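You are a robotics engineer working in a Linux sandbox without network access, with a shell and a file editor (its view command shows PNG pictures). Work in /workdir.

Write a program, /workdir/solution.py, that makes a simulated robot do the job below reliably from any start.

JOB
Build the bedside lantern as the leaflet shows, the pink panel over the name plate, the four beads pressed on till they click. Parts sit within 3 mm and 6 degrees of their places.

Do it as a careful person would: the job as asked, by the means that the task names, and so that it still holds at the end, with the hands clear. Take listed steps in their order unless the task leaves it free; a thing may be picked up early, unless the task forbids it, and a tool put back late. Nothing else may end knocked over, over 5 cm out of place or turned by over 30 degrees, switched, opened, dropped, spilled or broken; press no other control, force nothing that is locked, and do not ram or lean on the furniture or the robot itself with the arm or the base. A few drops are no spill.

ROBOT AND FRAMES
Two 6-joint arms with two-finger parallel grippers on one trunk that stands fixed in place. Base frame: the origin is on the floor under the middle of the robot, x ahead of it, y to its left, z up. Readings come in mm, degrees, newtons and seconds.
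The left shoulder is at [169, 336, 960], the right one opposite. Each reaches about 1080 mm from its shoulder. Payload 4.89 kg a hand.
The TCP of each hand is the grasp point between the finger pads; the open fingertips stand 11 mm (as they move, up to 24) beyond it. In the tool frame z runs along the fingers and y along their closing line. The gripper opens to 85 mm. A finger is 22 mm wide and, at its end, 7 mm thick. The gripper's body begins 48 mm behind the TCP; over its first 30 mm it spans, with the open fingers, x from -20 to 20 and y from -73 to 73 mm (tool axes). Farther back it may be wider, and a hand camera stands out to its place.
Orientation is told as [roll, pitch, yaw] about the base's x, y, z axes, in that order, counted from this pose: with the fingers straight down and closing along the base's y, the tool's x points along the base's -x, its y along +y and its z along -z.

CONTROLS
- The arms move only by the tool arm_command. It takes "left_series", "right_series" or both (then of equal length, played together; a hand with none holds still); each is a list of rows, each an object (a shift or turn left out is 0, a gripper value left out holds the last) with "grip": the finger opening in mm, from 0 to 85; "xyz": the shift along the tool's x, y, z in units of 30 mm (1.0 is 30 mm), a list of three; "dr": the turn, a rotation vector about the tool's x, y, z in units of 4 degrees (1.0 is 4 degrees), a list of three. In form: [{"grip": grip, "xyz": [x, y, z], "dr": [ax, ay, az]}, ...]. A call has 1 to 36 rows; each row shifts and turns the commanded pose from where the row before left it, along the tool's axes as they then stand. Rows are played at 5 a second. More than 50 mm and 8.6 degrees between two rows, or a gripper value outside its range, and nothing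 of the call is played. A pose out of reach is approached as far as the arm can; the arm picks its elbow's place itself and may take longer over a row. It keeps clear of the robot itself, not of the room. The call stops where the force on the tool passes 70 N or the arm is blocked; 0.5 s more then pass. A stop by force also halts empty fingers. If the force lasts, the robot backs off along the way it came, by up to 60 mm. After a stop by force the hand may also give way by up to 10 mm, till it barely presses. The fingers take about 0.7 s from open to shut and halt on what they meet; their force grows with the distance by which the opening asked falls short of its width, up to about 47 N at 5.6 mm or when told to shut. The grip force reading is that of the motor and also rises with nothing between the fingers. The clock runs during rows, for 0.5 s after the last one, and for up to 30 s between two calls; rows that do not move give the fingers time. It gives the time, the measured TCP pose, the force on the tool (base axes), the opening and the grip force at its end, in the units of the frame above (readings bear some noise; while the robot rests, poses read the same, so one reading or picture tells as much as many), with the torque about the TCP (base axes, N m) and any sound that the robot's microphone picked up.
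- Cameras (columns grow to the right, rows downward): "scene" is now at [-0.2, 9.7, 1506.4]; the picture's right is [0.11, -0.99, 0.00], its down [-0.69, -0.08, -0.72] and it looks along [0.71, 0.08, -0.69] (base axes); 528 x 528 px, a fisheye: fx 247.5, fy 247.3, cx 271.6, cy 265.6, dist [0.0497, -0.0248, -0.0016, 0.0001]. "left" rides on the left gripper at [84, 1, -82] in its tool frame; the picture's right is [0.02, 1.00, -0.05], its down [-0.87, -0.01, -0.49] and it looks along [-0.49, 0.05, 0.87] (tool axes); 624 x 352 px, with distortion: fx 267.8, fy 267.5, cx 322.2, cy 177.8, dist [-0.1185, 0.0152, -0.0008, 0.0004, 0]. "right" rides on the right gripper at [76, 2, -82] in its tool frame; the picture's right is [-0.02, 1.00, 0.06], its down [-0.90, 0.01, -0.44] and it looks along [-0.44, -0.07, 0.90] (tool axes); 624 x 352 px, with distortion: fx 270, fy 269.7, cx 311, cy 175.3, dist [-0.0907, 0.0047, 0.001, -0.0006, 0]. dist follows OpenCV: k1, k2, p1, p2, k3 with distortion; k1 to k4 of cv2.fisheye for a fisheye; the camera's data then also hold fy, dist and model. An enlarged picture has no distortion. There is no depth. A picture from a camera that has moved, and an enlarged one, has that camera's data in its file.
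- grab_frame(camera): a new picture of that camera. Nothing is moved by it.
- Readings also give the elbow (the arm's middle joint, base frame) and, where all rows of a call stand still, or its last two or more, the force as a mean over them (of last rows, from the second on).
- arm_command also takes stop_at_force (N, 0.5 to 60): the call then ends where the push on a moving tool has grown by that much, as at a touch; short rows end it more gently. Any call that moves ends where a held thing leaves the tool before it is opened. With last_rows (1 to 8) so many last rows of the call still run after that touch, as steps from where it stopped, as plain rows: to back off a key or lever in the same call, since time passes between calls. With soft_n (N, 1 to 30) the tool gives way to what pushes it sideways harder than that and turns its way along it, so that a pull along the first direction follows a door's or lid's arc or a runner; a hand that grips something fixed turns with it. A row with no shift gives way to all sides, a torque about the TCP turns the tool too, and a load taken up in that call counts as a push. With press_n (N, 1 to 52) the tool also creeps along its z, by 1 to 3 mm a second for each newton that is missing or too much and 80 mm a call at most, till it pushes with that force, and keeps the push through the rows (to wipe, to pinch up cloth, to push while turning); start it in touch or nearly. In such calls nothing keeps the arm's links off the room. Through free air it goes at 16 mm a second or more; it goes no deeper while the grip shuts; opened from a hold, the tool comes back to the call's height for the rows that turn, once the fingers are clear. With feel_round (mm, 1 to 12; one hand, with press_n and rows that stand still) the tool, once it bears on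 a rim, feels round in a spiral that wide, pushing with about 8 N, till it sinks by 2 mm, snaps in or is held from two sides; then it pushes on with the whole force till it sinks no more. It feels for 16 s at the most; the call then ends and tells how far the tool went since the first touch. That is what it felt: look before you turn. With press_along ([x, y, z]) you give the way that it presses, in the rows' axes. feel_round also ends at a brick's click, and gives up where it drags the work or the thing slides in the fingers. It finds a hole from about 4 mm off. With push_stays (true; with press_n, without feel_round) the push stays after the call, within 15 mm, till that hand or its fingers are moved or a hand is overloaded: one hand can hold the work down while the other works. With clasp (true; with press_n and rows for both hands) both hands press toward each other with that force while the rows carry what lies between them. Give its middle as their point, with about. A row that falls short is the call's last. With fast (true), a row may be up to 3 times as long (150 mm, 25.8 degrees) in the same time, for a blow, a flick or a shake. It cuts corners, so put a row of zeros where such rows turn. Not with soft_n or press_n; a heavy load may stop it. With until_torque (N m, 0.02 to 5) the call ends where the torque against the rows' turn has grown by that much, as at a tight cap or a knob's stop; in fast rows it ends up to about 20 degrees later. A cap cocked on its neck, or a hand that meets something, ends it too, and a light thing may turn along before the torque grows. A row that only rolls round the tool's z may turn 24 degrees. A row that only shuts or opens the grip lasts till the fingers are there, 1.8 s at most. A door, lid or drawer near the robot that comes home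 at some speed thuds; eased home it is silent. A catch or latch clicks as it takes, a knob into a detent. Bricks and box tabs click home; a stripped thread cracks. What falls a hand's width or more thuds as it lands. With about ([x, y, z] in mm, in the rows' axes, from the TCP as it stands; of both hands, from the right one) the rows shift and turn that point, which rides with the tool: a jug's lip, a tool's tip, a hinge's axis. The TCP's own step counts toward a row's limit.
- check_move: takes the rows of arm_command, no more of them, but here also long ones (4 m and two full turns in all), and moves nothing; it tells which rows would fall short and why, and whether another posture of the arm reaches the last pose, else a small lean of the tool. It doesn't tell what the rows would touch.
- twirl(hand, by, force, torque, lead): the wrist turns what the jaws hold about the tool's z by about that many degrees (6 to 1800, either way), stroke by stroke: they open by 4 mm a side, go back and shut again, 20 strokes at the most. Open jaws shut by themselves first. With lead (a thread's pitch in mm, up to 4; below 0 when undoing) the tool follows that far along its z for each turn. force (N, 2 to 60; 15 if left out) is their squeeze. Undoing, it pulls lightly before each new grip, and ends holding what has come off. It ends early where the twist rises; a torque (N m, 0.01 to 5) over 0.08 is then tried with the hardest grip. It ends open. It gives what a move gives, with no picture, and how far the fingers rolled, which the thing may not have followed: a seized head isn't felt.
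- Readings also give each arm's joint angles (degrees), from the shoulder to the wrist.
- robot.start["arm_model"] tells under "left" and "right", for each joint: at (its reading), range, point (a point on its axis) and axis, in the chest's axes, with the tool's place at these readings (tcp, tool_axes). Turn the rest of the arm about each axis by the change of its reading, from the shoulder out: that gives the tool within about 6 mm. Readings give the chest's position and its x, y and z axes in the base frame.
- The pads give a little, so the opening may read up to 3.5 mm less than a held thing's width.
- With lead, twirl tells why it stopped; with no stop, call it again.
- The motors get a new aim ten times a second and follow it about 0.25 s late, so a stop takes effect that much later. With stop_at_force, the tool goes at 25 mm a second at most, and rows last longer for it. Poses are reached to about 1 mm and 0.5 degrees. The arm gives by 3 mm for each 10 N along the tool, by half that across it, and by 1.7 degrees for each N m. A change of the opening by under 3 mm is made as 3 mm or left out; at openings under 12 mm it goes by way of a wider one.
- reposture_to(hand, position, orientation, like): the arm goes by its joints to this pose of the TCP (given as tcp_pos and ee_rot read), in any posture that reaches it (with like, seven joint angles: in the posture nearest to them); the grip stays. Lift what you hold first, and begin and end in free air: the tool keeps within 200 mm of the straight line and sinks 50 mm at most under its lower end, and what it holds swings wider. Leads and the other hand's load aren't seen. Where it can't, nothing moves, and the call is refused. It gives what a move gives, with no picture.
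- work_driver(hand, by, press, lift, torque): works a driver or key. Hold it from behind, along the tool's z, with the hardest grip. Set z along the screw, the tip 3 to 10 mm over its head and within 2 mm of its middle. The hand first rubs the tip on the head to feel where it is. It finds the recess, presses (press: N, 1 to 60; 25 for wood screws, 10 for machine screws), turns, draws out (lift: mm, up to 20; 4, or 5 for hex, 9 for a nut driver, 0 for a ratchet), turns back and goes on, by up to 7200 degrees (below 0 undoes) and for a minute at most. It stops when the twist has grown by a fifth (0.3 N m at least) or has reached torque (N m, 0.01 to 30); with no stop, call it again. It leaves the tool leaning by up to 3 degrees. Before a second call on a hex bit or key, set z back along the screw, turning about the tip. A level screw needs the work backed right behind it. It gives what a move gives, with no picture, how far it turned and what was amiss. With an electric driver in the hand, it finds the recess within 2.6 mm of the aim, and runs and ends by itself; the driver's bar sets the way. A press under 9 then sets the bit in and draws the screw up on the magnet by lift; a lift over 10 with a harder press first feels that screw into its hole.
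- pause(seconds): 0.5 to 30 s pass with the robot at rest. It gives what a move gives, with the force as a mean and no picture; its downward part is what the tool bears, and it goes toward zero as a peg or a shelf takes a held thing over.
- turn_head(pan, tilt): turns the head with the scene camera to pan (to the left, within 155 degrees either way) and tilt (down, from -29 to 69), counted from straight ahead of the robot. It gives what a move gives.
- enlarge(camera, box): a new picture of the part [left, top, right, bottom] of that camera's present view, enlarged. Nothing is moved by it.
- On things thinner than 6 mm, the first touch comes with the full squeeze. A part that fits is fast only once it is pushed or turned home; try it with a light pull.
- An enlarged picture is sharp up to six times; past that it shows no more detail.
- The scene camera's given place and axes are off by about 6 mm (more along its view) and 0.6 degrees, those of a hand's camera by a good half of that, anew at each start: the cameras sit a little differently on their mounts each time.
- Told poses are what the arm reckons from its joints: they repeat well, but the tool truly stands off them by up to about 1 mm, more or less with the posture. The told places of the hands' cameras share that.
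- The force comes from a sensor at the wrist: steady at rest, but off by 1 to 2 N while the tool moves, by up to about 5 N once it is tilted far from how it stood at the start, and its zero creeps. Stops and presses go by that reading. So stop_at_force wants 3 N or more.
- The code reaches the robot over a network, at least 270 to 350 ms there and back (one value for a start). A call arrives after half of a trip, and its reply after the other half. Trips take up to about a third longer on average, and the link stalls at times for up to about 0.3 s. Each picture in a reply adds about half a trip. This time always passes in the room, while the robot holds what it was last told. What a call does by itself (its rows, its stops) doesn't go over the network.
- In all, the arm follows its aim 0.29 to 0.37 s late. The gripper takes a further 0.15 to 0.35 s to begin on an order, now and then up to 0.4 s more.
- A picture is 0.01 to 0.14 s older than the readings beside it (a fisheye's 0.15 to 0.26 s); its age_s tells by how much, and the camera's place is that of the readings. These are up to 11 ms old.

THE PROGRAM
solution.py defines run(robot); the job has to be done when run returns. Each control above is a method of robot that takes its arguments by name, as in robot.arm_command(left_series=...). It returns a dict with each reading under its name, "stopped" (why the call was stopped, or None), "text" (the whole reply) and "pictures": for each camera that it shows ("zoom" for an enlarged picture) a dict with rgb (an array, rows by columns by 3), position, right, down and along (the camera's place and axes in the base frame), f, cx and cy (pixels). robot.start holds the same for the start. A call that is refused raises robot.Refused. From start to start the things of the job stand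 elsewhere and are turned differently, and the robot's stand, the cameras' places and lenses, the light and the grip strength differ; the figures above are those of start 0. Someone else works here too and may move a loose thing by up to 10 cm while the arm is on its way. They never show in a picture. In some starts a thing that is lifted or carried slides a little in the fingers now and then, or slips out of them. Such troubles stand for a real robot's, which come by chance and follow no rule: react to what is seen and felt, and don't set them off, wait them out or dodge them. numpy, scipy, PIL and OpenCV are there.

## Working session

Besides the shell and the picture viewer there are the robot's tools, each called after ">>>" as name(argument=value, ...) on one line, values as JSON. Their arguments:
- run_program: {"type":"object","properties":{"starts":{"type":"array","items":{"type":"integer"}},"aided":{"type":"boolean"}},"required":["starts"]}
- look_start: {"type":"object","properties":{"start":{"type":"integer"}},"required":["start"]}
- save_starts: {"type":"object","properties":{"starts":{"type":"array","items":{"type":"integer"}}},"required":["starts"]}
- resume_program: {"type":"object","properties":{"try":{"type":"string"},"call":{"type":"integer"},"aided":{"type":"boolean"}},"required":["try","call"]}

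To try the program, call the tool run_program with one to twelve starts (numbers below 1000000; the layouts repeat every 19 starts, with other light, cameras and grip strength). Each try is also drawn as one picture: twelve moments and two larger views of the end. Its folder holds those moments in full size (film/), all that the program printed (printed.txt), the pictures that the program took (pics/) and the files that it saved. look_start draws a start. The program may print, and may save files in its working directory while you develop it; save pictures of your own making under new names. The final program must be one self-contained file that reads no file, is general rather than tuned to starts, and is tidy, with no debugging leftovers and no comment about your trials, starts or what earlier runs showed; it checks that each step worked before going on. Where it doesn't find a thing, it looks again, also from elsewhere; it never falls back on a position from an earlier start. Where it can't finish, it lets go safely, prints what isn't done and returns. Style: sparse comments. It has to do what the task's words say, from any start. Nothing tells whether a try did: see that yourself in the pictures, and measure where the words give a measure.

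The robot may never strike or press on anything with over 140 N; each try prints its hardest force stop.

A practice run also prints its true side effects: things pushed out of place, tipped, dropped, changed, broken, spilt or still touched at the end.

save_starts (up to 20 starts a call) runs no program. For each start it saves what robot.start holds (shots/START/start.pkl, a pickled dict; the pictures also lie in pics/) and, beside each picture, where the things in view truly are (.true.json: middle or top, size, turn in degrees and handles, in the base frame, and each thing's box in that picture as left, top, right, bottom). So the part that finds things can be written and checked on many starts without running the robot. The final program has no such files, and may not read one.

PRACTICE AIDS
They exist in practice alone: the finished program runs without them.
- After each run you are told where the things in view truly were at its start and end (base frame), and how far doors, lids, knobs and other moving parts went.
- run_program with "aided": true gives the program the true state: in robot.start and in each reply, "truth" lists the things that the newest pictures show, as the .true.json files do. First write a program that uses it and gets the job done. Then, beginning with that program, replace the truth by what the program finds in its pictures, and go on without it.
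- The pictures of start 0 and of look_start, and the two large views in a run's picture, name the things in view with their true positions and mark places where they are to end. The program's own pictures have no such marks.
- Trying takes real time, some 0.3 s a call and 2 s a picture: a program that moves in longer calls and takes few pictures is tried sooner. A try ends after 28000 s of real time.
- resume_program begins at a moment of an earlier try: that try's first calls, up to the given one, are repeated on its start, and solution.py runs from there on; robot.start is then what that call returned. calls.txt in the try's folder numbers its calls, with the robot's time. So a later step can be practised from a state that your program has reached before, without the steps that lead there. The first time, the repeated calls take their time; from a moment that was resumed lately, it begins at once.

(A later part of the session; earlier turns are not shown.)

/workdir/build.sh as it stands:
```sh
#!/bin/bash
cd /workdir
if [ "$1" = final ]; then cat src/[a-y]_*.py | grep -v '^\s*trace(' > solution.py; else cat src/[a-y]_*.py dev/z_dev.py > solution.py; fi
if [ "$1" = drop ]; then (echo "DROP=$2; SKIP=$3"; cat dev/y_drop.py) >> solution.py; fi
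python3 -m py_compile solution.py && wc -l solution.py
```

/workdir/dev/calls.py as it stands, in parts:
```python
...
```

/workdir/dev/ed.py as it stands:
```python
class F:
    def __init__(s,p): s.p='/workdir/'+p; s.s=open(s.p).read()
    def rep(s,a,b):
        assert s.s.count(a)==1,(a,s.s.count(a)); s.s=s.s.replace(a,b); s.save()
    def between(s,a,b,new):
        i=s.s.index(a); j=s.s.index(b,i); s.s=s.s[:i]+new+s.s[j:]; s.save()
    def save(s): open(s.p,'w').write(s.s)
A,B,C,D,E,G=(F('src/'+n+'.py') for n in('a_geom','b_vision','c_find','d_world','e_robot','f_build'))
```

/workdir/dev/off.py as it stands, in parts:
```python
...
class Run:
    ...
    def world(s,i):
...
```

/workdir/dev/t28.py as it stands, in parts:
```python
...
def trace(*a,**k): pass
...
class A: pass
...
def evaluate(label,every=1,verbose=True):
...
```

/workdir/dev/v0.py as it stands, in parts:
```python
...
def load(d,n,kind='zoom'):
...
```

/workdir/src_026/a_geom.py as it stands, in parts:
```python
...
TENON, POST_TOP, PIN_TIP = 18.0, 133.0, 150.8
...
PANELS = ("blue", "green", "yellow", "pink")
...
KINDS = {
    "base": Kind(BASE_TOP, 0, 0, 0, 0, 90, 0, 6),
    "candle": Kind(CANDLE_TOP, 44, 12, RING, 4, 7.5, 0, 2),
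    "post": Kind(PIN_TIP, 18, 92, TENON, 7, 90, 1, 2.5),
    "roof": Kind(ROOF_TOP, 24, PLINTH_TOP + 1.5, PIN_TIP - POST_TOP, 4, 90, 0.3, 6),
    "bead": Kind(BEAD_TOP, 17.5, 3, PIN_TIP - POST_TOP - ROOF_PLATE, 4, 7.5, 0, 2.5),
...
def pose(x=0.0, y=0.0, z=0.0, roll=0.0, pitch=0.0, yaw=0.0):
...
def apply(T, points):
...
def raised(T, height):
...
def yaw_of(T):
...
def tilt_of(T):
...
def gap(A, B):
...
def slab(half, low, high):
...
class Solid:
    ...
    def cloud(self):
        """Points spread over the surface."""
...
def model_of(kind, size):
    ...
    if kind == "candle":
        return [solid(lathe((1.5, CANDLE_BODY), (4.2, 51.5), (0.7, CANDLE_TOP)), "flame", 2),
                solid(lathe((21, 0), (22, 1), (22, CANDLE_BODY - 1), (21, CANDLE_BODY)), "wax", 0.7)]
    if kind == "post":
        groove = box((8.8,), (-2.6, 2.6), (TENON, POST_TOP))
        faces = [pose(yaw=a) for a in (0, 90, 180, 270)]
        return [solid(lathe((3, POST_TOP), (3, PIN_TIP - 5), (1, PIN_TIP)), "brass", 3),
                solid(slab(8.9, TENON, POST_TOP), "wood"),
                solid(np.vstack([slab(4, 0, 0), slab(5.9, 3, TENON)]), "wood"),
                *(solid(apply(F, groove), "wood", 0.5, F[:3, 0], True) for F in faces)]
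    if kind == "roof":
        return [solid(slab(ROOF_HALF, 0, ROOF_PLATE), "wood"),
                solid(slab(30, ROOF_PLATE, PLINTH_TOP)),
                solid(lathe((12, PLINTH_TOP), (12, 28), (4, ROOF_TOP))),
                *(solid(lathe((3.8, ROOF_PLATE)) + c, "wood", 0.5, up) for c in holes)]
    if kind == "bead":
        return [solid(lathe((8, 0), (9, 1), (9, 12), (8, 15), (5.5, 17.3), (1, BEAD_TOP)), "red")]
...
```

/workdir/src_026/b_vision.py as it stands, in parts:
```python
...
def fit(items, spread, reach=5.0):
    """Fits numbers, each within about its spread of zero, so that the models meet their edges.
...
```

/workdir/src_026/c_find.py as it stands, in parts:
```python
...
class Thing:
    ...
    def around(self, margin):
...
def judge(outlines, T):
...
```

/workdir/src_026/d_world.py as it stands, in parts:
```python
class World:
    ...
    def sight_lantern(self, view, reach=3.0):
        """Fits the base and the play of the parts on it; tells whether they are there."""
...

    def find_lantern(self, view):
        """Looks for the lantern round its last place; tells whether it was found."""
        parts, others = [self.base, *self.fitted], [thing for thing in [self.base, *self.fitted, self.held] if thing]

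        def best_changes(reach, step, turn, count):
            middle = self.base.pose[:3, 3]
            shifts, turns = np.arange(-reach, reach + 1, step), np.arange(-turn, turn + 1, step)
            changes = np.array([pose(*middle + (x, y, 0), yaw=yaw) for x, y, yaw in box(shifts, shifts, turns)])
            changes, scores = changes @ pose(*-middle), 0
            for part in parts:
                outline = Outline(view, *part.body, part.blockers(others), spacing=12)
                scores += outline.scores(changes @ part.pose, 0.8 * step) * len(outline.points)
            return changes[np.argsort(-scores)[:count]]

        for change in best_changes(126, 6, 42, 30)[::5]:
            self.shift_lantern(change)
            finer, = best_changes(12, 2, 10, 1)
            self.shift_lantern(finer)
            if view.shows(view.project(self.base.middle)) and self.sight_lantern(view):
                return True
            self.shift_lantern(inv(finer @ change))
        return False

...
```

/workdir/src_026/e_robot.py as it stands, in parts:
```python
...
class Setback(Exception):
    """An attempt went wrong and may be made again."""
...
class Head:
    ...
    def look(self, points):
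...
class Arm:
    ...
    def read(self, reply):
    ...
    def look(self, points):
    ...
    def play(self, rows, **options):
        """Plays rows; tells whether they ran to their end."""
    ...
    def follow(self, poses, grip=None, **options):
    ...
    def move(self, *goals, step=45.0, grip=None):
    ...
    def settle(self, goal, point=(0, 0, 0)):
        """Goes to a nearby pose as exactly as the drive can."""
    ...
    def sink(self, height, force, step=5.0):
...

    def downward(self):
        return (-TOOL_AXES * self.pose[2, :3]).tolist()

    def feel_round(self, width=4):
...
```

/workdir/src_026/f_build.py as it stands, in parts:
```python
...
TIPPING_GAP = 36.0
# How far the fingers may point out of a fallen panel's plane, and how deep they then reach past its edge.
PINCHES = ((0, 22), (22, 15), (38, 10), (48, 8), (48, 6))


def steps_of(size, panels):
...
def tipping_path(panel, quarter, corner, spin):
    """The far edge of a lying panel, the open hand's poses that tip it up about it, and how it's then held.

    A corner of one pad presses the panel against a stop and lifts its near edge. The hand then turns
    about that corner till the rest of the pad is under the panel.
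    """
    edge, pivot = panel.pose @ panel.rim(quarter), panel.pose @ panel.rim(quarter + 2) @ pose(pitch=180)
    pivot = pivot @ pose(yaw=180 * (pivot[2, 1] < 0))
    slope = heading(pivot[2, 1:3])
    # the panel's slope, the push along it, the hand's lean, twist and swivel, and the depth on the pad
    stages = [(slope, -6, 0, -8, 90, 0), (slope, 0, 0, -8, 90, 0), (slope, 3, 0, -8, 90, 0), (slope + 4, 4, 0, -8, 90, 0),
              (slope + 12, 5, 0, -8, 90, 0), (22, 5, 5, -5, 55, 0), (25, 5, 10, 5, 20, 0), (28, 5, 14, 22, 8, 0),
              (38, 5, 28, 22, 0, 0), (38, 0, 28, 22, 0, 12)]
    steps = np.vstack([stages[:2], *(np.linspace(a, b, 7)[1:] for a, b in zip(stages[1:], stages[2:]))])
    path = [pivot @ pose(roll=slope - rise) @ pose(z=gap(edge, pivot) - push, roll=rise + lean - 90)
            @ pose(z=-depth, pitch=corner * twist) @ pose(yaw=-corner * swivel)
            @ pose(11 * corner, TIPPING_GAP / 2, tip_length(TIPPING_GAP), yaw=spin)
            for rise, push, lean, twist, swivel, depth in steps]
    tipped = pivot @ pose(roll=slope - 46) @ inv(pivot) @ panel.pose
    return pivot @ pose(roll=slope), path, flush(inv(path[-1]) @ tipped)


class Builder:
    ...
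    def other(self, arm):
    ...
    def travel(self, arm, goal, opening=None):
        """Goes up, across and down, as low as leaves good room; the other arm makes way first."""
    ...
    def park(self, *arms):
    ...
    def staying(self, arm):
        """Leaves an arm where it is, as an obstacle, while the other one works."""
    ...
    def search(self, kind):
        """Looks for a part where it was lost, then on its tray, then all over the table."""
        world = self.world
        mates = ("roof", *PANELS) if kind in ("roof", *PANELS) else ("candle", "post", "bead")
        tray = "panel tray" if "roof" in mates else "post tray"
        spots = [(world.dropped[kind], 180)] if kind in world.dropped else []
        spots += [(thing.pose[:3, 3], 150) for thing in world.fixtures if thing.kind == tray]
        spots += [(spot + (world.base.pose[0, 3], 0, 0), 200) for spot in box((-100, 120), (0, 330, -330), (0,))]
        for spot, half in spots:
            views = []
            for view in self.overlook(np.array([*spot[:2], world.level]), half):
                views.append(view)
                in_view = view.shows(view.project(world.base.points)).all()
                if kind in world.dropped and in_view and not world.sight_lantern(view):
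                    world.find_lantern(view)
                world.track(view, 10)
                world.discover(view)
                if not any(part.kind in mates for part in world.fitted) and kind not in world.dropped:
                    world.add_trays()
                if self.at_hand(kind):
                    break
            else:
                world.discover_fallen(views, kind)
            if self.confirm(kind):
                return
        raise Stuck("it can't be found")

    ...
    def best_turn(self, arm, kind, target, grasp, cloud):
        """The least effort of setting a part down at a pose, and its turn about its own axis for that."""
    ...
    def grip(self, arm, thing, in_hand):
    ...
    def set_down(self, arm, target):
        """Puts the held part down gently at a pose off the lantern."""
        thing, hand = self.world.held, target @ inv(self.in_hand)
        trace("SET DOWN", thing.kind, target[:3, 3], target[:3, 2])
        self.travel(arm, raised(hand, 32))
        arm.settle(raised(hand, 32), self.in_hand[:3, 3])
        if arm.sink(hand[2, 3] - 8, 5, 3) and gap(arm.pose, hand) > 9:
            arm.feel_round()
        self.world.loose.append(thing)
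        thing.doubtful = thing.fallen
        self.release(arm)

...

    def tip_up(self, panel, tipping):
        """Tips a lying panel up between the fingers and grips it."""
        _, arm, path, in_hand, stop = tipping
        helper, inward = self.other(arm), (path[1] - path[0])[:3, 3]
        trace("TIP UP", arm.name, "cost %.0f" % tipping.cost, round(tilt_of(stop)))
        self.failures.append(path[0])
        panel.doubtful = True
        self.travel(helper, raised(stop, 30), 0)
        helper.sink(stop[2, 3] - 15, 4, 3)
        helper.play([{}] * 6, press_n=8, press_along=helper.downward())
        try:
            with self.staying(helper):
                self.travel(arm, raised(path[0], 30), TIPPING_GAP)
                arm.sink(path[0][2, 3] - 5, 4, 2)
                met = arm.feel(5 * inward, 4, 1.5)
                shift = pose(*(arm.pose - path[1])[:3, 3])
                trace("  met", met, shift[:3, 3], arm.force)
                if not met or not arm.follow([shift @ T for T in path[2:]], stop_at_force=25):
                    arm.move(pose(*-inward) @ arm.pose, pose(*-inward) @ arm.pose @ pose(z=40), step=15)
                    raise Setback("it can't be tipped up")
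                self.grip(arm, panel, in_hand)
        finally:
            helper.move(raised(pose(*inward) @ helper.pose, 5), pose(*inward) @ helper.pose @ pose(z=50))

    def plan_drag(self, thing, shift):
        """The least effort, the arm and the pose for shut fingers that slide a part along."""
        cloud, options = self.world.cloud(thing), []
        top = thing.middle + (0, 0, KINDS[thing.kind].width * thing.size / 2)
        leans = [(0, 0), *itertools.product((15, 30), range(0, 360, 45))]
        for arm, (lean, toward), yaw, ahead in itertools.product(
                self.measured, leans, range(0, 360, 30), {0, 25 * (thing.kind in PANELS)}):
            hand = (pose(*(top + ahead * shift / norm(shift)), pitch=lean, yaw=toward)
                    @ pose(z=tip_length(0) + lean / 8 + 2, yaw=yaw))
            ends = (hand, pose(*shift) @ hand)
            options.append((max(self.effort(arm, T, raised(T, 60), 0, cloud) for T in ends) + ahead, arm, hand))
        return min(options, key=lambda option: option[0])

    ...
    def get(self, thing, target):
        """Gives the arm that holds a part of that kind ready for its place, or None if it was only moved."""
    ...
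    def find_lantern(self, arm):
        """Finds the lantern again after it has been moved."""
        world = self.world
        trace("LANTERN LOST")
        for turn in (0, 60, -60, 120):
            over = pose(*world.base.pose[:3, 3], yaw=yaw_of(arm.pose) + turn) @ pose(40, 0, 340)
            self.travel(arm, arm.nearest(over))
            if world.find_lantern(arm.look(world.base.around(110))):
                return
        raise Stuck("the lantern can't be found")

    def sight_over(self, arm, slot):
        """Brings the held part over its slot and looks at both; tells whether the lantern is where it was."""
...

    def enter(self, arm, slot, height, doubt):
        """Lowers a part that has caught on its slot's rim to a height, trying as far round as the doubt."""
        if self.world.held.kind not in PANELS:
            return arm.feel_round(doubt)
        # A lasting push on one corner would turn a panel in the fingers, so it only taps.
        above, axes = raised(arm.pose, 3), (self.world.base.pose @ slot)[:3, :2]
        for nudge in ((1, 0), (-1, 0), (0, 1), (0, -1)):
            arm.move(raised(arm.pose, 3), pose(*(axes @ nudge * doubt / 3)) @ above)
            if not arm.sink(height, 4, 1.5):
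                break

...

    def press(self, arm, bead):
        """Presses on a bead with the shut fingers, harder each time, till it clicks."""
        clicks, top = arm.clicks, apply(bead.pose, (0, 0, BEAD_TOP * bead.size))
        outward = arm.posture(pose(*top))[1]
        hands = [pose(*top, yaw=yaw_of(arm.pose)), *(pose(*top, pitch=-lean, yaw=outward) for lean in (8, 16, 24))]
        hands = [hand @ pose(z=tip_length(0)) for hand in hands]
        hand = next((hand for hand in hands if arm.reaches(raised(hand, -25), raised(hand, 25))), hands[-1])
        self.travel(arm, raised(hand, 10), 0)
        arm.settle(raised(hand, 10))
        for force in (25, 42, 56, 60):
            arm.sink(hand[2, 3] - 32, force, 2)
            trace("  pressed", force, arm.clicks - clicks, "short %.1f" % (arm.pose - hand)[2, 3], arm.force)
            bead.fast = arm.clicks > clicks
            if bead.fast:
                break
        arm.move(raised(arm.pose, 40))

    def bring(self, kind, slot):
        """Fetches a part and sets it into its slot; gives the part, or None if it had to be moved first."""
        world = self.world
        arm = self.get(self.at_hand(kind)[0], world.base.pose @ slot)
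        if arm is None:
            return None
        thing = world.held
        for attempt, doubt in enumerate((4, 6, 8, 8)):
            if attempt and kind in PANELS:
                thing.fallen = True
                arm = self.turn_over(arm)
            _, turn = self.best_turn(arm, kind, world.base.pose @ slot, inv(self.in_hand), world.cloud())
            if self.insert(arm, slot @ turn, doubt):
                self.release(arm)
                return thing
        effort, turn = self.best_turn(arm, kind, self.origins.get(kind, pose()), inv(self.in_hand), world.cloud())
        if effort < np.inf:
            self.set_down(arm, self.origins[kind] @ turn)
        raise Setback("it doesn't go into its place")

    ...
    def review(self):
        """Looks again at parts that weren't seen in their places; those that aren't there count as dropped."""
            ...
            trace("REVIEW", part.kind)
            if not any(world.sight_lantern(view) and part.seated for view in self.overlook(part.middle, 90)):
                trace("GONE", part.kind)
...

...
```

```bash
cd /workdir && python3 - <<'E'
exec(open('dev/ed.py').read())
A.rep("slab(4, 0, 0), slab(5.9, 3, TENON)","slab(4, 0, 0), slab(5.9, 1.8, TENON)")
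E
./build.sh >/dev/null
cat > /tmp/v1.py <<'E'
import time
def make(reach0,bonus,lat,wide_pitch,reach1):
    def sight_held(self, arm, views):
        thing, pad, fits = self.world.held, arm.pose @ pose(z=-10), []
        spread = np.array((0.5, 0.4, 2.5, 0.2, 1.5 + thing.fallen, 1.5 if thing.kind == "roof" else 0.2))
        if thing.kind in PANELS:
            spread = np.array((0.4 + thing.fallen, 0.4, 2.5, 0.2, 0.4, 0.2))
        for slide in (0, *range(-6, int(KINDS[thing.kind].height - KINDS[thing.kind].tips), 4)):
            def place(x):
                return pad @ pose(*x) @ inv(pad) @ raised(arm.pose @ self.in_hand, -slide)
            sp=np.maximum(spread,(0.5+lat*abs(slide),0,3,0,wide_pitch,0)) if slide else spread
            x, outlines = fit([(view, thing.model, place, ()) for view in views], sp, reach1 if slide else reach0)
            visible, support = judge(outlines, place(x))
            fits.append((support * min(1, visible / 0.4) + bonus * (slide == 0), place(x)))
        support, thing.pose = max(fits, key=lambda entry: entry[0])
        self.in_hand = inv(arm.pose) @ thing.pose
    return sight_held
for args in eval(os.environ['V']):
    t=time.time()
    if args: Builder.sight_held=make(*args)
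    evaluate(str(args),int(os.environ.get('EV',12))); print('%.0fs'%(time.time()-t))
E
(V="[(),(3,.06,.12,2.5,5)]" python3 dev/t28.py post /tmp/v1.py > /tmp/o1 2>&1 &  V="[(),(3,.06,.12,2.5,5)]" python3 dev/t28.py panel /tmp/v1.py > /tmp/o2 2>&1; wait); cat /tmp/o1 /tmp/o2
```

```text
() 14 median [-0.23  0.   -0.85 -0.37  0.07 -0.46 -0.22] mad [0.35 0.42 0.78 0.27 0.57 0.62 0.24]
011:28:166 [ 0  0 -4] t0 -> [-0.4 -0.5 -1. ] p-0.4
011:57:144 [ 0 -1 -7] t1 -> [-1.8 -1.1 -3. ] p-3.4
011:67:149 [ 1 -1 -7] t0 -> [ 0.5 -0.3 -2.5] p-0.3
011:75:109 [ 0 -1 -3] t0 -> [ 0.3 -0.5 -2.1] p0.1
011:75:127 [  2   0 -23] t1 -> [ 1.8 -0.2 -4.2] p0.5
011:8:103 [  0   0 -21] t0 -> [ 0.2 -0.5 -0.9] p-0.5
020:8:159 [ 0  0 -3] t0 -> [ 0.1 -0.4 -1. ] p-0.3
026:120:105 [  0  -1 -14] t0 -> [-0.  -1.2  0. ] p-0.3
026:124:141 [  4  -1 -28] t3 -> [ 4.5 -0.8 -7.1] p1.1
026:125:91 [  0   0 -10] t1 -> [-0.5 -0.1 -0.1] p-0.4
026:126:122 [-1  0 -6] t0 -> [-0.8 -0.1 -0.7] p0.6
13s
(3, 0.06, 0.12, 2.5, 5) 14 median [-0.23  0.   -0.85 -0.37  0.07 -0.27 -0.12] mad [0.35 0.42 0.78 0.29 0.57 0.6  0.26]
011:28:108 [ 0  1 -2] t1 -> [-3.   0.3  2.2] p0.7
011:28:166 [ 0  0 -4] t0 -> [-0.4 -0.5 -1. ] p-0.3
011:57:144 [ 0 -1 -7] t1 -> [-0.4 -1.2 -0.9] p-0.0
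011:67:149 [ 1 -1 -7] t0 -> [ 0.5 -0.3 -2.5] p-0.3
011:75:109 [ 0 -1 -3] t0 -> [ 0.3 -0.5 -2.1] p0.1
011:75:127 [  2   0 -23] t1 -> [-1.8 -0.4  0.5] p1.7
011:8:103 [  0   0 -21] t0 -> [ 0.8 -0.5 -1.6] p-0.7
020:8:159 [ 0  0 -3] t0 -> [ 0.1 -0.4 -1. ] p-0.3
026:120:105 [  0  -1 -14] t0 -> [-1.4 -1.2  1.9] p0.1
026:124:141 [  4  -1 -28] t3 -> [ 1.1 -0.6 -2.8] p2.6
026:125:91 [  0   0 -10] t1 -> [-1.5  0.   1. ] p-0.0
026:126:122 [-1  0 -6] t0 -> [-0.8 -0.1 -0.8] p0.6
13s
() 4 median [-0.15 -0.02 -0.43 -0.04 -0.14 -1.2   0.1 ] mad [0.88 0.11 0.3  0.7  0.29 1.21 0.09]
011:3:223 [ 0  0 -7] t0 -> [ 0.2  0.7 -1. ] p0.4
011:7:201 [-7  0 -1] t1 -> [-6.7  1.5 15. ] p0.1
011:72:227 [-10   0  -1] t0 -> [-9.7 -0.6 -2.3] p-0.1
011:74:216 [-1  0  5] t0 -> [-1.   0.   5.5] p0.1
011:74:274 [-1  0  0] t0 -> [-0.5 -0.5 -4.7] p0.1
011:8:218 [  1   0 -26] t0 -> [0.  0.2 5.4] p-0.5
1s
(3, 0.06, 0.12, 2.5, 5) 4 median [-0.15 -0.02 -0.43 -0.04 -0.14 -0.6   0.08] mad [0.88 0.11 0.3  0.75 0.18 0.77 0.07]
011:3:223 [ 0  0 -7] t0 -> [ 0.2  0.7 -1. ] p0.4
011:7:201 [-7  0 -1] t1 -> [-4.2  1.3 12.6] p1.9
011:72:227 [-10   0  -1] t0 -> [-2.6  0.3  6.3] p1.4
011:74:216 [-1  0  5] t0 -> [ 0.  -0.2 -0.8] p0.6
011:8:218 [  1   0 -26] t0 -> [0.5 0.2 4.5] p-1.1
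1s
```

```bash
cd /workdir && (EV=1 V="[(3,.1,.12,2.5,5)]" python3 dev/t28.py post /tmp/v1.py > /tmp/o1 2>&1 &  (EV=1 V="[(),(3,.1,.12,2.5,5)]" python3 dev/t28.py panel /tmp/v1.py;  EV=1 V="[(),(3,.1,.12,2.5,5)]" python3 dev/t28.py bead,candle,roof /tmp/v1.py ) > /tmp/o2 2>&1; wait); cat /tmp/o1 /tmp/o2
```

```text
(3, 0.1, 0.12, 2.5, 5) 163 median [-0.05 -0.08 -0.67 -0.2  -0.14 -0.57 -0.11] mad [0.67 0.51 0.84 0.61 0.57 0.78 0.26]
011:28:166 [ 0  0 -4] t0 -> [-0.4 -0.5 -1. ] p-0.3
011:57:144 [ 0 -1 -7] t1 -> [-0.4 -1.2 -0.9] p-0.0
011:67:149 [ 1 -1 -7] t0 -> [ 0.5 -0.3 -2.5] p-0.3
011:75:109 [ 0 -1 -3] t0 -> [ 0.3 -0.5 -2.1] p0.1
011:75:127 [  2   0 -23] t1 -> [-1.8 -0.4  0.5] p1.7
011:8:103 [  0   0 -21] t0 -> [ 0.8 -0.5 -1.6] p-0.7
020:7:220 [-2  1  1] t2 -> [-0.3  0.6  0.5] p3.2
020:8:159 [ 0  0 -3] t0 -> [ 0.1 -0.4 -1. ] p-0.3
026:120:105 [  0  -1 -14] t0 -> [-1.4 -1.2  1.9] p0.1
026:124:141 [  4  -1 -28] t3 -> [ 1.1 -0.6 -2.8] p2.6
026:125:91 [  0   0 -10] t1 -> [-1.5  0.   1. ] p-0.0
026:126:122 [-1  0 -6] t0 -> [-0.8 -0.1 -0.8] p0.6
95s
() 40 median [-0.27  0.03 -0.6  -0.1   0.02 -0.93  0.15] mad [0.76 0.38 0.67 0.49 0.39 0.58 0.16]
011:3:223 [ 0  0 -7] t0 -> [ 0.2  0.7 -1. ] p0.4
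011:7:201 [-7  0 -1] t1 -> [-6.7  1.5 15. ] p0.1
011:72:227 [-10   0  -1] t0 -> [-9.7 -0.6 -2.3] p-0.1
011:74:216 [-1  0  5] t0 -> [-1.   0.   5.5] p0.1
011:74:274 [-1  0  0] t0 -> [-0.5 -0.5 -4.7] p0.1
011:8:218 [  1   0 -26] t0 -> [0.  0.2 5.4] p-0.5
6s
(3, 0.1, 0.12, 2.5, 5) 40 median [-0.27  0.03 -0.6  -0.1   0.02 -0.9   0.15] mad [0.76 0.38 0.67 0.49 0.39 0.57 0.15]
011:3:223 [ 0  0 -7] t0 -> [ 0.2  0.7 -1. ] p0.4
011:7:201 [-7  0 -1] t1 -> [-4.2  1.3 12.6] p1.9
011:72:227 [-10   0  -1] t0 -> [-2.6  0.3  6.3] p1.4
011:74:216 [-1  0  5] t0 -> [-0.9 -0.1  4.3] p0.2
011:8:218 [  1   0 -26] t0 -> [0.5 0.2 4.5] p-1.1
6s
() 158 median [-0.23 -0.05 -0.41 -0.24 -0.08 -0.27 -0.11] mad [0.7  0.45 1.27 0.73 0.51 0.74 0.16]
011:3:291 [-3  0  2] t0 -> [-2.9  0.   2.5] p0.1
011:68:74 [-2  0 -4] t1 -> [-0.7 -0.1 -0.1] p-1.2
013:80:66 [ 0  0 -2] t0 -> [ 1.1  0.1 -1. ] p-1.5
020:13:91 [ 1 -1  0] t2 -> [ 0.7 -1.1  0.2] p1.6
020:16:437 [ 0  0 -2] t5 -> [ 0.4 -0.2 -2.7] p2.3
026:116:626 [-1  0  5] t1 -> [-1.3 -0.   0.4] p-0.2
026:120:534 [ 0  1 -6] t1 -> [ 0.2  0.7 -1. ] p-0.8
026:125:72 [ 0  0 -8] t0 -> [ 0.3  0.  -1.3] p-0.5
22s
(3, 0.1, 0.12, 2.5, 5) 158 median [-0.23 -0.05 -0.41 -0.23 -0.08 -0.26 -0.09] mad [0.7  0.45 1.27 0.73 0.5  0.74 0.15]
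011:3:291 [-3  0  2] t0 -> [-2.9  0.   2.5] p0.1
011:68:74 [-2  0 -4] t1 -> [-0.7 -0.1 -0.1] p-1.2
020:13:91 [ 1 -1  0] t2 -> [ 0.7 -1.1  0.3] p1.7
020:16:437 [ 0  0 -2] t5 -> [ 0.4 -0.2 -2.8] p2.5
026:116:626 [-1  0  5] t1 -> [-1.3 -0.   0.4] p-0.2
026:120:534 [ 0  1 -6] t1 -> [ 0.2  0.7 -1. ] p-0.8
026:125:72 [ 0  0 -8] t0 -> [ 0.3  0.  -1.3] p-0.5
22s
```

```bash
cd /workdir && grep -h 'pressed' runs/026_start12[5689]/printed.txt | sed 's/  */ /g' | head -24; python3 - <<'E'
import pickle
L=pickle.load(open('/workdir/runs/026_start125/log.pkl','rb'))
n=0
for i,l in enumerate(L):
    if l['args'].get('stop_at_force',0)>20 and i>400:
        print(i,l['args']['stop_at_force'],l['out']['stopped']); n+=1
        if n>4: break
E
```

```text
404 1025s pressed 25 1 short 0.7 [ 0.5 -1.2 2.8]
424 1072s pressed 25 0 short 1.9 [ 0.3 -1.2 4.1]
425 1076s pressed 42 1 short 0.7 [-0.1 -0.9 5. ]
445 1123s pressed 25 1 short 0.8 [ 1.2 -0.5 0.6]
466 1170s pressed 25 1 short 0.7 [ 0.7 -0.9 3.2]
484 1316s pressed 25 1 short 0.8 [-0.4 0.1 1.4]
504 1363s pressed 25 0 short 2.2 [-0.1 0. 2.7]
505 1367s pressed 42 1 short 1.2 [0.1 0. 3.8]
529 1419s pressed 25 1 short 0.9 [-0.2 0.3 2.4]
552 1478s pressed 25 1 short 1.1 [-0.5 0.8 1.9]
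```

```bash
cd /workdir && grep -h 'pressed' runs/0{12,13,26}_*/printed.txt | sed 's/[][]/ /g' | awk '{print $4, $5, $7, $10}' | python3 -c "
import sys,numpy as np
a=np.loadtxt(sys.stdin)
for f in (25,42,56,60):
  for c in (0,1):
    s=a[(a[:,0]==f)&(a[:,1]==c)]
    if len(s): print(f,c,len(s),'short',np.percentile(s[:,2],[0,50,100]),'Fz',np.percentile(s[:,3],[0,50,100]))
"; python3 dev/calls.py 026_start126 424-425 | cut -c1-400
```

```text
25 0 2 short [1.9  2.05 2.2 ] Fz [2.7 3.4 4.1]
25 1 21 short [0.4 0.7 1.1] Fz [0.  1.6 3.5]
42 1 2 short [0.7  0.95 1.2 ] Fz [3.8 4.4 5. ]
424 1072.2 r 23 [0.1, -0.1, 42.0] {'stop_at_force': 25} -> [664.7, 72.7, 924.8] [-0.3, -0.6, 62.9] F [0.3, -1.2, 4.1] op 0.0 stopped in row 14 
425 1076.2 r 19 [0.4, 0.2, 34.0] {'stop_at_force': 42} -> [664.8, 72.8, 923.6] [-0.5, -0.8, 62.9] F [-0.1, -0.9, 5.0] op 0.0 stopped in row 16 
```

```bash
cd /workdir && python3 - <<'E'
exec(open('dev/ed.py').read())
G.between("        for slide in (0, *range(-6,","            visible, support = judge(outlines, place(x))\n            fits.append",'''        for slide in (0, *range(-6, int(KINDS[thing.kind].height - KINDS[thing.kind].tips), 4)):
            def place(x):
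                return pad @ pose(*x) @ inv(pad) @ raised(arm.pose @ self.in_hand, -slide)

            doubt = (np.maximum(spread, (0.5 + abs(slide) / 8, 0, 3, 0, 2.5, 0)), 5) if slide else (spread, 3)
            x, outlines = fit([(view, thing.model, place, ()) for view in views], *doubt)
''')
G.between("    def enter(self, arm","    def press(self","""    def enter(self, arm, height, push):
        \"\"\"Taps round the mouth on which the held part has caught; tells whether it sank to a height.\"\"\"
        above = raised(arm.pose, 3)
        for x, y in TAPS:
            arm.sink(height - 2 - push / 2, push, 1.5)
            if arm.pose[2, 3] < height:
                return True
            arm.move(raised(arm.pose, 3), pose(*apply(pose(yaw=yaw_of(above)), (x, y, 0))) @ above)
        return False

    def insert(self, arm, slot):
        \"\"\"One try at setting the held part into its slot; tells whether it went in.\"\"\"
        world, thing, clicks = self.world, self.world.held, arm.clicks
        entry, leeway = KINDS[thing.kind].entry * world.size, KINDS[thing.kind].leeway
        tap, *pushes = (15, 12, 28, 45) if thing.kind in ("candle", "post") else (4, 8)
        if not self.sight_over(arm, slot):
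            self.find_lantern(arm)
            self.sight_over(arm, slot)
        mouth = world.mouth(slot) @ inv(self.in_hand)
        home = mouth[2, 3]

        def short():
            return arm.pose[2, 3] - home

        over = max(short(), entry + 10)
        arm.move(raised(arm.pose, over - short()), raised(mouth, over), step=15)
        if gap(arm.pose, raised(mouth, over)) > 5:
            return False
        if not arm.sink(home + entry + 4, 5):
            arm.settle(raised(mouth, short()), self.in_hand[:3, 3])
        trace("  aimed", (arm.pose @ self.in_hand - world.mouth(slot))[:3, 3], check=world.base)
        caught = arm.sink(home + entry - 7, 5, 2) and short() > 3.5
        trace("CAUGHT" if caught else "  free", thing.kind, "%.1f" % short())
        if not caught or self.enter(arm, home + max(short() - 3.5, 2.5), tap):
            if short() > 20:
                arm.sink(home + 6, 8)
            for push in pushes:
                arm.sink(home - leeway - push / 2, push, 2)
                if short() < 2.5:
                    break
        trace("  inserted", "short %.1f" % short(), arm.force)
        thing.pose, thing.fast = arm.pose @ self.in_hand, arm.clicks > clicks and thing.kind == "bead"
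        if thing.fast or -leeway - 1 < short() < leeway:
            if thing.fast or (world.fitted and not caught):
                return True
            view = arm.look(np.vstack([thing.points, world.base.points]))
            if world.locate_lantern(view) and gap(thing.pose, world.mouth(slot)) < leeway + 4:
                return True
        trace("RETRY", thing.kind, "%.1f" % short())
        arm.move(raised(arm.pose, max(entry + 8 - short(), 10)), step=15)
        return False

""")
G.rep('''PINCHES = ((0, 22), (22, 15), (38, 10), (48, 8), (48, 6))
''','''PINCHES = ((0, 22), (22, 15), (38, 10), (48, 8), (48, 6))
TAPS = ((2, 0), (-2, 0), (0, 2), (0, -2), (4, 0), (-4, 0), (2, 2), (-2, 2), (-2, -2), (2, -2), (0, 0))
''')
G.rep('''        for attempt, doubt in enumerate((4, 6, 8, 8)):''','''        for attempt in range(3):''')
G.rep('''            _, turn = self.best_turn(arm, kind, world.base.pose @ slot, inv(self.in_hand), world.cloud())
            if self.insert(arm, slot @ turn, doubt):''','''            effort, turn = self.best_turn(arm, kind, world.base.pose @ slot, inv(self.in_hand), world.cloud())
            if effort == np.inf:
                trace("NO REACH")
                break
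            if self.insert(arm, slot @ turn):''')
G.rep('''                if kind in world.dropped and in_view and not world.sight_lantern(view):
                    world.find_lantern(view)''','''                if kind in world.dropped and in_view:
                    world.locate_lantern(view)''')
G.rep("if not any(world.sight_lantern(view) and part.seated","if not any(world.locate_lantern(view) and part.seated")
G.rep("if world.find_lantern(arm.look(world.base.around(110))):","if world.locate_lantern(arm.look(world.base.around(110))):")
D.rep('''    def find_lantern(self, view):
        """Looks for the lantern round its last place; tells whether it was found."""
''','''    def locate_lantern(self, view):
        """Looks for the lantern at its last place and round it; tells whether it was found."""
        if self.sight_lantern(view):
            return True
''')
E
grep -n 'find_lantern\|feel_round' src/*.py; cat dev/tips.py; python3 dev/tips.py 026 | cut -c1-170 | head -50
```

```text
src/e_robot.py:179:    def feel_round(self, width=4):
src/e_robot.py:180:        self.play([{}, {}], press_n=9, feel_round=width, press_along=self.downward())
src/f_build.py:531:            arm.feel_round()
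src/f_build.py:757:    def find_lantern(self, arm):
src/f_build.py:796:            self.find_lantern(arm)
exec(open('/workdir/dev/off.py').read())
for d in sorted(glob.glob('runs/%s*'%sys.argv[1])):
    R=Run(d[5:])
    for m in re.finditer(r'\n(\d+) \d+s TIP UP (\w+) cost (\d+) (\d+)(?=(.*?)(?:SETBACK \w+ (.{12})|face))',R.txt,re.S):
        i=int(m[1]); a=m[2]; h='left' if a=='right' else 'right'; j=int(re.search(r'(\d+) \d+s +met',m[5])[1]); O=lambda k:R.L[k]['out']
        p=next(k for k in range(i,j) if 'press_n' in R.L[k]['args']); W=R.world(i)
        kind=re.findall(r'\n%d \d+s +fallen (\w+)'%max(k for k in R.at('s +fallen') if k<=i),R.txt)[0]
        t=[t for k in R.files if k<=i for t in O(k).get('truth',[]) if kind+' lantern' in t['name']][-1]
        P=lambda k,n:pose(*O(k)[n+'_tcp_pos'],*O(k)[n+'_ee_rot']); low=lambda k,n,op:lowest(hand_model(op),P(k,n))-W.level
        way=(P(j,a)-P(j-1,a))[:3,3]; way/=norm(way); z=P(p,h)[:3,2]
        print(d[14:],i,a[0],'top %d'%(t['foot_top_z'][1]-W.level),'away %.0f side %.0f'%tuple(np.degrees(np.arcsin([z@way,np.cross(way,z)[2]]))),'hz %.1f %.1f %.1f %.1f'%tuple(low(k,h,0) for k in(p-1,p,j,j+1)),'hF %.0f %.0f %.0f'%tuple(O(k)[h+'_ft_force'][2] for k in(p,j-1,j+1)),
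              'az %.1f'%low(j-1,a,36),'went %.0f'%gap(P(j,a),P(j-1,a)),'end %.1f'%-(np.subtract(O(j+1)[a+'_ft_force'],O(j-1)[a+'_ft_force'])@way),m[6] or 'OK')
115 172 l top 1 away 22 side -20 hz -1.6 -1.7 -1.6 -1.6 hF 10 -2 -2 az -0.7 went 6 end -0.3 the grip mis
115 205 r top 2 away 27 side 1 hz -1.8 -1.8 0.1 0.9 hF 6 -0 3 az 0.0 went 15 end -2.2 the grip mis
115 227 l top 2 away 24 side -2 hz -1.1 -1.1 -1.1 -0.9 hF 7 -0 -0 az -0.5 went 8 end -0.2 the grip mis
115 249 l top 2 away 24 side 0 hz -1.3 -1.3 -1.1 0.3 hF 7 -0 4 az -0.5 went 13 end 2.2 the grip mis
115 272 r top 2 away 46 side -0 hz -2.3 -2.4 -1.0 0.9 hF 9 0 6 az 0.2 went 15 end 2.8 OK
116 495 r top 14 away 26 side 20 hz -1.8 -1.9 -1.8 -1.8 hF 7 0 -1 az 16.0 went 6 end 1.1 the grip mis
116 516 r top 14 away 21 side 23 hz -1.8 -1.9 -1.8 -1.8 hF 9 0 -0 az 11.6 went 4 end -1.2 the grip mis
116 537 r top 14 away 31 side -15 hz -2.1 -2.1 -2.1 -2.0 hF 8 8 0 az 0.2 went 11 end 8.7 OK
118 230 r top 2 away 34 side 19 hz -2.0 -2.1 -2.0 -2.0 hF 8 2 2 az -0.3 went 7 end -0.5 the grip mis
118 254 r top 1 away 41 side 20 hz -2.5 -2.5 -2.3 -1.1 hF 8 2 3 az -0.3 went 13 end 2.5 OK
120 192 l top 21 away 25 side -42 hz 8.6 8.5 8.3 8.3 hF 8 7 -2 az 4.9 went 7 end -2.2 OK
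120 275 l top 17 away 52 side -4 hz 9.2 9.1 11.3 12.6 hF 8 1 6 az -0.6 went 17 end -1.1 OK
120 457 r top 17 away 36 side 22 hz 9.6 9.5 9.8 9.7 hF 8 2 0 az 7.6 went 10 end 0.3 the grip mis
120 480 r top 16 away 30 side 44 hz 7.4 6.6 7.8 7.8 hF 8 1 0 az 7.5 went 9 end 0.5 OK
123 173 r top 2 away 45 side -0 hz -2.3 -2.3 -2.2 -1.5 hF 8 1 1 az -0.2 went 18 end 6.9 OK
123 238 r top 26 away 30 side -34 hz -0.7 -2.1 -2.0 -2.0 hF 8 8 0 az 6.7 went 11 end 0.6 the grip mis
123 261 r top 15 away 43 side -26 hz -2.1 -2.1 -2.0 -2.0 hF 8 8 1 az 1.9 went 9 end 1.2 OK
123 337 r top 2 away 26 side 1 hz -1.7 -1.8 -1.7 -1.7 hF 8 0 -0 az -0.1 went 5 end 1.5 the grip mis
123 360 r top 2 away 36 side 1 hz 21.7 36.0 36.0 36.0 hF -1 0 0 az 0.0 went 29 end -0.0 it can't be 
123 377 r top 2 away 24 side 0 hz -1.6 -1.7 -0.7 0.2 hF 8 0 2 az -0.1 went 19 end 1.8 the grip mis
123 401 r top 2 away 20 side 40 hz -1.6 -1.7 -1.7 -1.6 hF 8 1 0 az -0.1 went 6 end 0.9 the grip mis
123 425 r top 2 away 35 side 0 hz -2.2 -2.3 -1.8 -0.2 hF 9 1 4 az -0.1 went 17 end 5.8 OK
123 504 l top 2 away 22 side 19 hz -1.2 -1.3 0.2 0.7 hF 7 2 4 az -0.5 went 17 end 0.6 the grip mis
123 528 r top 2 away 35 side 0 hz -2.2 -2.2 0.7 0.7 hF 7 0 2 az -0.0 went 19 end 0.6 the grip mis
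123 552 l top 2 away 44 side -0 hz -1.9 -2.0 0.4 1.0 hF 8 2 4 az -0.3 went 19 end 3.2 the grip mis
123 579 r top 2 away 45 side 1 hz -2.3 -2.4 0.1 0.1 hF 8 1 2 az -0.0 went 20 end 1.2 the grip mis
123 607 r top 2 away 0 side 40 hz -0.8 -0.9 -0.8 -0.8 hF 8 1 1 az -0.3 went 4 end -0.9 the grip mis
123 630 l top 2 away 22 side 20 hz -1.5 -1.4 -1.3 -1.3 hF 8 2 1 az -0.5 went 8 end 1.4 the grip mis
123 651 r top 2 away 36 side 0 hz -2.1 -2.2 0.1 0.4 hF 8 1 2 az -0.3 went 17 end 1.1 the grip mis
124 242 l top 2 away 23 side 0 hz -1.0 -1.3 -1.0 -1.0 hF 9 1 0 az 12.4 went 30 end 0.5 it can't be 
124 259 r top 2 away 24 side -0 hz 8.5 8.4 8.5 8.5 hF 8 -1 -1 az -0.1 went 11 end -1.1 the grip mis
124 282 r top 2 away 42 side -19 hz 9.1 8.7 9.0 8.9 hF 10 -2 -0 az -0.1 went 19 end -0.1 the grip mis
124 305 l top 2 away 21 side -20 hz -1.2 -1.6 -1.2 -1.2 hF 8 1 1 az 24.8 went 30 end -0.6 it can't be 
124 321 r top 2 away 23 side 20 hz -1.5 -1.9 -0.2 0.9 hF 8 1 3 az -0.0 went 16 end 1.2 OK
124 470 l top 23 away 21 side 27 hz 9.1 9.1 10.6 10.8 hF 8 2 2 az 11.5 went 12 end -1.9 the grip mis
124 508 l top 23 away 22 side 29 hz 6.7 6.4 6.1 5.9 hF 8 1 -1 az 12.7 went 11 end 2.7 OK
125 297 r top 2 away 24 side -21 hz -1.0 -1.1 0.3 1.1 hF 8 2 6 az 0.1 went 15 end 3.5 OK
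128 187 r top 14 away 30 side 5 hz -2.1 -2.2 -2.1 -2.2 hF 8 8 0 az 2.7 went 12 end 0.1 OK
128 376 r top 1 away 25 side 0 hz -2.0 -2.1 -1.0 0.6 hF 8 1 4 az -0.7 went 18 end 3.2 OK
129 172 r top 2 away 25 side -0 hz -1.0 -1.1 0.3 1.4 hF 7 0 3 az -0.4 went 15 end 2.2 OK
129 390 r top 2 away 45 side -0 hz -1.1 -1.1 -1.2 -1.5 hF 7 2 1 az -0.2 went 15 end 2.3 OK
130 172 l top 20 away 24 side -13 hz 27.9 18.3 20.1 20.1 hF -1 -1 -0 az 8.7 went 30 end 0.3 it can't be 
130 190 r top 20 away 24 side 12 hz 8.3 8.1 8.3 8.3 hF 9 -1 -2 az 10.7 went 12 end 5.7 OK
130 253 r top 3 away 24 side -20 hz -1.3 -1.4 -0.8 -0.3 hF 7 1 1 az -0.1 went 15 end 0.1 the grip mis
130 275 r top 3 away 23 side -20 hz -1.2 -1.3 0.2 1.6 hF 6 0 5 az -0.2 went 16 end 3.5 OK
130 328 l top 2 away 44 side 1 hz -2.2 -2.3 -0.9 0.3 hF 7 0 4 az -0.3 went 18 end 5.9 OK
```

```bash
cd /workdir && cat dev/mkres.py; cat dev/x_stage.py 2>/dev/null | head -40; cat dev/y_drop.py
```

```text
# mkres.py RUN CALL KIND [extra file]: a solution.py that restores the planner's state at that call and fits one part
exec(open('/workdir/dev/off.py').read())
import base64
R=Run(sys.argv[1]); i=max(j for j in R.files if j<=int(sys.argv[2])); kind=sys.argv[3]
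cams={R.L[j]['args']['camera']:R.L[j]['cam'] for j in sorted(R.files)}
pan=eval(re.findall(r'leaflet \(.*?, (\(\(.*\)\))\)',R.txt)[-1])
spot=np.array([m for m in re.findall(r'\n(\d+) \d+s +fallen .*?array\(\[(.*?)\]',R.txt) if int(m[0])<=i][-1][1].split(','),float)
blob=base64.b64encode(pickle.dumps((R.L[0]['out'],cams,R.L[i]['world'],pan,kind,spot))).decode()
os.system('./build.sh >/dev/null')
open('solution.py','a').write('''
import base64
def _run(robot):
    start, cams, w, pan, kind, spot = pickle.loads(base64.b64decode(%r))
    now = robot.pause(seconds=0.5); robot.start = dict(start, pictures={c: dict(p, rgb=np.zeros((528, 528, 3) if c == 'scene' else (352, 624, 3))) for c, p in start['pictures'].items()})
    LOG[0]['out'] = start; b = Builder(robot); b.measured, b.panels = list(b.arms), pan; trace('leaflet', (0, pan))
    for a in b.arms: a.read(now); a.camera.correction, a.camera.gains, a.camera.hue_shift = cams[a.name]
    def T(d):
        t = Thing(d['kind'], d['size'], d['pose'], d['slot']); t.sure, t.fallen, t.seated = d['sure'], d['fallen'], True; return t
    b.world = W = World(T(w['base'])); W.level = w['level']; b.steps = steps_of(W.size, pan); b.active = b.arms[0]
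    for n in ('fitted', 'loose', 'fixtures'): setattr(W, n, [T(d) for d in w[n] if not (d['fallen'] and d['kind'] == kind)])
    for p in W.fitted: p.slot = next(s[1] for s in b.steps if s[0] == p.kind and gap(s[1], p.slot) < 1)
    b.steps = [next(s for s in b.open_steps() if s[0] == kind)]; W.dropped[kind] = spot
    try: b.assemble()
    finally: b.let_go(); trace('END', b.undone())
'''%blob+(open(sys.argv[4]).read() if len(sys.argv)>4 else ''))
_follow = Arm.follow
def follow(self, poses, grip=None, **o):
    if sys._getframe(1).f_code.co_name != 'tip_up': return _follow(self, poses, grip, **o)
    b = STATE['b']; h = b.other(self); kind = b.steps[0][0]; STATE['tips'] = STATE.get('tips', 0) + 1
    for k in range(0, len(poses), 3):
        if k: self.pose = poses[k - 1]
        ok = _follow(self, poses[k:k + 3], **o); r = self.robot.pause(seconds=0.5); h.read(r); self.read(r); h.look(apply(self.pose, slab(30, -30, -10)))
        t = [t for t in STATE['truth'] if kind in t['name']]
        trace('  stage', k, self.force, h.force, 'h %.1f' % h.pose[2, 3], 'low %.1f' % lowest(hand_model(36), self.pose), t and (t[0]['centre'][:2], t[0]['foot_top_z'][1], t[0]['yaw']))
        if not ok: return False
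    return True
Arm.follow = follow
_mount = Builder.mount
def mount(self, *a):
    if STATE.get('tips', 0) >= 1: raise KeyError('enough')
    _mount(self, *a)
Builder.mount = mount
# Practice harness only: the program itself opens the fingers during a carry, to exercise the pick-up code.
_insert = Builder.insert
def insert(self, arm, *a):
    th = self.world.held; done = STATE.setdefault('dropped', [])
    rng = STATE.setdefault('rng', np.random.default_rng(int(abs(self.robot.start['left_tcp_pos'][0]) * 10 + self.world.size * 1e5)))
    if th.kind in DROP and (th.kind, len(self.world.fitted)) not in done:
        done.append((th.kind, len(self.world.fitted)))
        def play(rows, **o):
            k = int(rng.integers(2, min(len(rows), 32))); rows = (rows + [{}] * 4)[:k + 4]; rows[k] = dict(rows[k], grip=float(arm.opening + 14))
            arm.least_opening = None; Arm.play(arm, rows); del arm.play
            raise Slipped('practice drop')
        arm.play = play
    return _insert(self, arm, *a)
Builder.insert = insert
_assemble = Builder.assemble
def assemble(self):
    self.steps = [s for s in self.steps if s[0] not in SKIP]
    while self.open_steps():
        try: _assemble(self)
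        except Setback as e:
            trace('GAVE UP', e); s = self.open_steps()[0]; self.steps = [x for x in self.steps if x[0] != s[0] or any(p.slot is x[1] for p in self.world.fitted)]
            if s[0] in ('post', 'roof'): return
Builder.assemble = assemble
```

```bash
cd /workdir && python3 - <<'E'
exec(open('dev/ed.py').read())
G.between("    def tip_up(self","    def plan_drag(self",'''    def land(self, arm, hand, opening, leeway):
        """Sets the fingers down by touch, at about a pose."""
        self.travel(arm, raised(hand, 30), opening)
        arm.sink(hand[2, 3] - leeway, 4, 2)
        if arm.pose[2, 3] > hand[2, 3] + leeway:
            self.failures.append(hand)
            raise Setback("the fingers met something")

    def push_against(self, arm, way):
        """Advances in small steps till something resists; a stop by force would end the other hand's press."""
        start, rest = arm.pose, arm.resting_force()
        for distance in range(2, 32, 2):
            arm.move(pose(*(way * distance)) @ start)
            resistance = (rest - arm.resting_force()) @ way
            trace("  push", distance, "%.1f" % resistance, arm.force)
            if resistance > 4.5:
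                return True
        return False

    def tip_up(self, panel, tipping):
        """Tips a lying panel up between the fingers and grips it."""
        _, arm, path, in_hand, stop = tipping
        helper, inward = self.other(arm), (path[1] - path[0])[:3, 3]
        trace("TIP UP", arm.name, "cost %.0f" % tipping.cost, round(tilt_of(stop)))
        self.failures.append(path[0])
        panel.doubtful = True
        try:
            self.land(helper, stop, 0, 13)
            with self.staying(helper):
                self.land(arm, path[0], TIPPING_GAP, 6)
                helper.play([{}] * 6, press_n=10, press_along=helper.downward(), push_stays=True)
                met = self.push_against(arm, inward / norm(inward))
                shift = pose(*(arm.pose - path[1])[:3, 3])
                trace("  met", met, shift[:3, 3], arm.force)
                if not met or not arm.follow([shift @ T for T in path[2:]], stop_at_force=25):
                    arm.move(pose(*-inward) @ arm.pose)
                    raise Setback("it can't be tipped up")
                self.grip(arm, panel, in_hand)
        finally:
            helper.move(raised(helper.pose, 6), raised(pose(*inward) @ helper.pose, 30), step=15)
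            with self.staying(arm):
                self.park(helper)

''')
G.between("    stages = [(slope, -6","    steps = np.vstack",'''    stages = [(slope, -6, 0, -8, 90, 0), (slope, 0, 0, -8, 90, 0), (slope + 4, 1, 0, -8, 90, 0),
              (slope + 12, 2, 0, -8, 90, 0), (22, 2, 5, -5, 55, 0), (25, 2, 10, 5, 20, 0), (28, 2, 14, 22, 8, 0),
              (38, 2, 28, 22, 0, 0), (38, -3, 28, 22, 0, 12)]
''')
G.rep("    tipped = pivot @ pose(roll=slope - 46) @ inv(pivot) @ panel.pose\n","    tipped = pivot @ pose(z=3, roll=slope - 46) @ inv(pivot) @ panel.pose\n")
E.rep('''    def downward(self):''','''    def resting_force(self):
        self.read(self.robot.pause(seconds=0.5))
        return self.force

    def downward(self):''')
E.rep('''    def feel_round(self, width=4):
        self.play([{}, {}], press_n=9, feel_round=width, press_along=self.downward())

''','')
G.rep('''        if arm.sink(hand[2, 3] - 8, 5, 3) and gap(arm.pose, hand) > 9:
            arm.feel_round()
''','''        if arm.sink(hand[2, 3] - 8, 5, 3) and gap(arm.pose, hand) > 9:
            self.enter(arm, arm.pose[2, 3] - 3.5, 4)
            arm.sink(hand[2, 3] - 8, 5, 3)
''')
E
sed -n '/^def tipping_path/,/^class Builder/p' src/f_build.py; sed -n '/def rim/,/def artwork/p' src/c_find.py
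```

```text
def tipping_path(panel, quarter, corner, spin):
    """The far edge of a lying panel, the open hand's poses that tip it up about it, and how it's then held.

    A corner of one pad presses the panel against a stop and lifts its near edge. The hand then turns
    about that corner till the rest of the pad is under the panel.
    """
    edge, pivot = panel.pose @ panel.rim(quarter), panel.pose @ panel.rim(quarter + 2) @ pose(pitch=180)
    pivot = pivot @ pose(yaw=180 * (pivot[2, 1] < 0))
    slope = heading(pivot[2, 1:3])
    # the panel's slope, the push along it, the hand's lean, twist and swivel, and the depth on the pad
    stages = [(slope, -6, 0, -8, 90, 0), (slope, 0, 0, -8, 90, 0), (slope + 4, 1, 0, -8, 90, 0),
              (slope + 12, 2, 0, -8, 90, 0), (22, 2, 5, -5, 55, 0), (25, 2, 10, 5, 20, 0), (28, 2, 14, 22, 8, 0),
              (38, 2, 28, 22, 0, 0), (38, -3, 28, 22, 0, 12)]
    steps = np.vstack([stages[:2], *(np.linspace(a, b, 7)[1:] for a, b in zip(stages[1:], stages[2:]))])
    path = [pivot @ pose(roll=slope - rise) @ pose(z=gap(edge, pivot) - push, roll=rise + lean - 90)
            @ pose(z=-depth, pitch=corner * twist) @ pose(yaw=-corner * swivel)
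            @ pose(11 * corner, TIPPING_GAP / 2, tip_length(TIPPING_GAP), yaw=spin)
            for rise, push, lean, twist, swivel, depth in steps]
    tipped = pivot @ pose(z=3, roll=slope - 46) @ inv(pivot) @ panel.pose
    return pivot @ pose(roll=slope), path, flush(inv(path[-1]) @ tipped)


class Builder:
    def rim(self, quarter):
        """The middle of a panel's edge in its own frame, with z pointing outward; quarter 0 is its top."""
        half = (PANEL_TOP / 2, PANEL_HALF)[quarter % 2] * self.size
        return pose(z=PANEL_TOP * self.size / 2, pitch=90 * quarter) @ pose(z=half)

    def artwork(self, view):
```

```bash
cd /workdir && python3 - <<'E'
exec(open('dev/ed.py').read())
G.rep("pose(z=3, roll=slope - 46)","pose(roll=slope - 46)")
G.rep("raised(pose(*inward) @ helper.pose, 30), step=15)","raised(pose(*inward) @ helper.pose, 60), step=15)")
E
python3 dev/mkres.py 013_start96 172 green
```

```text
(no output)
```

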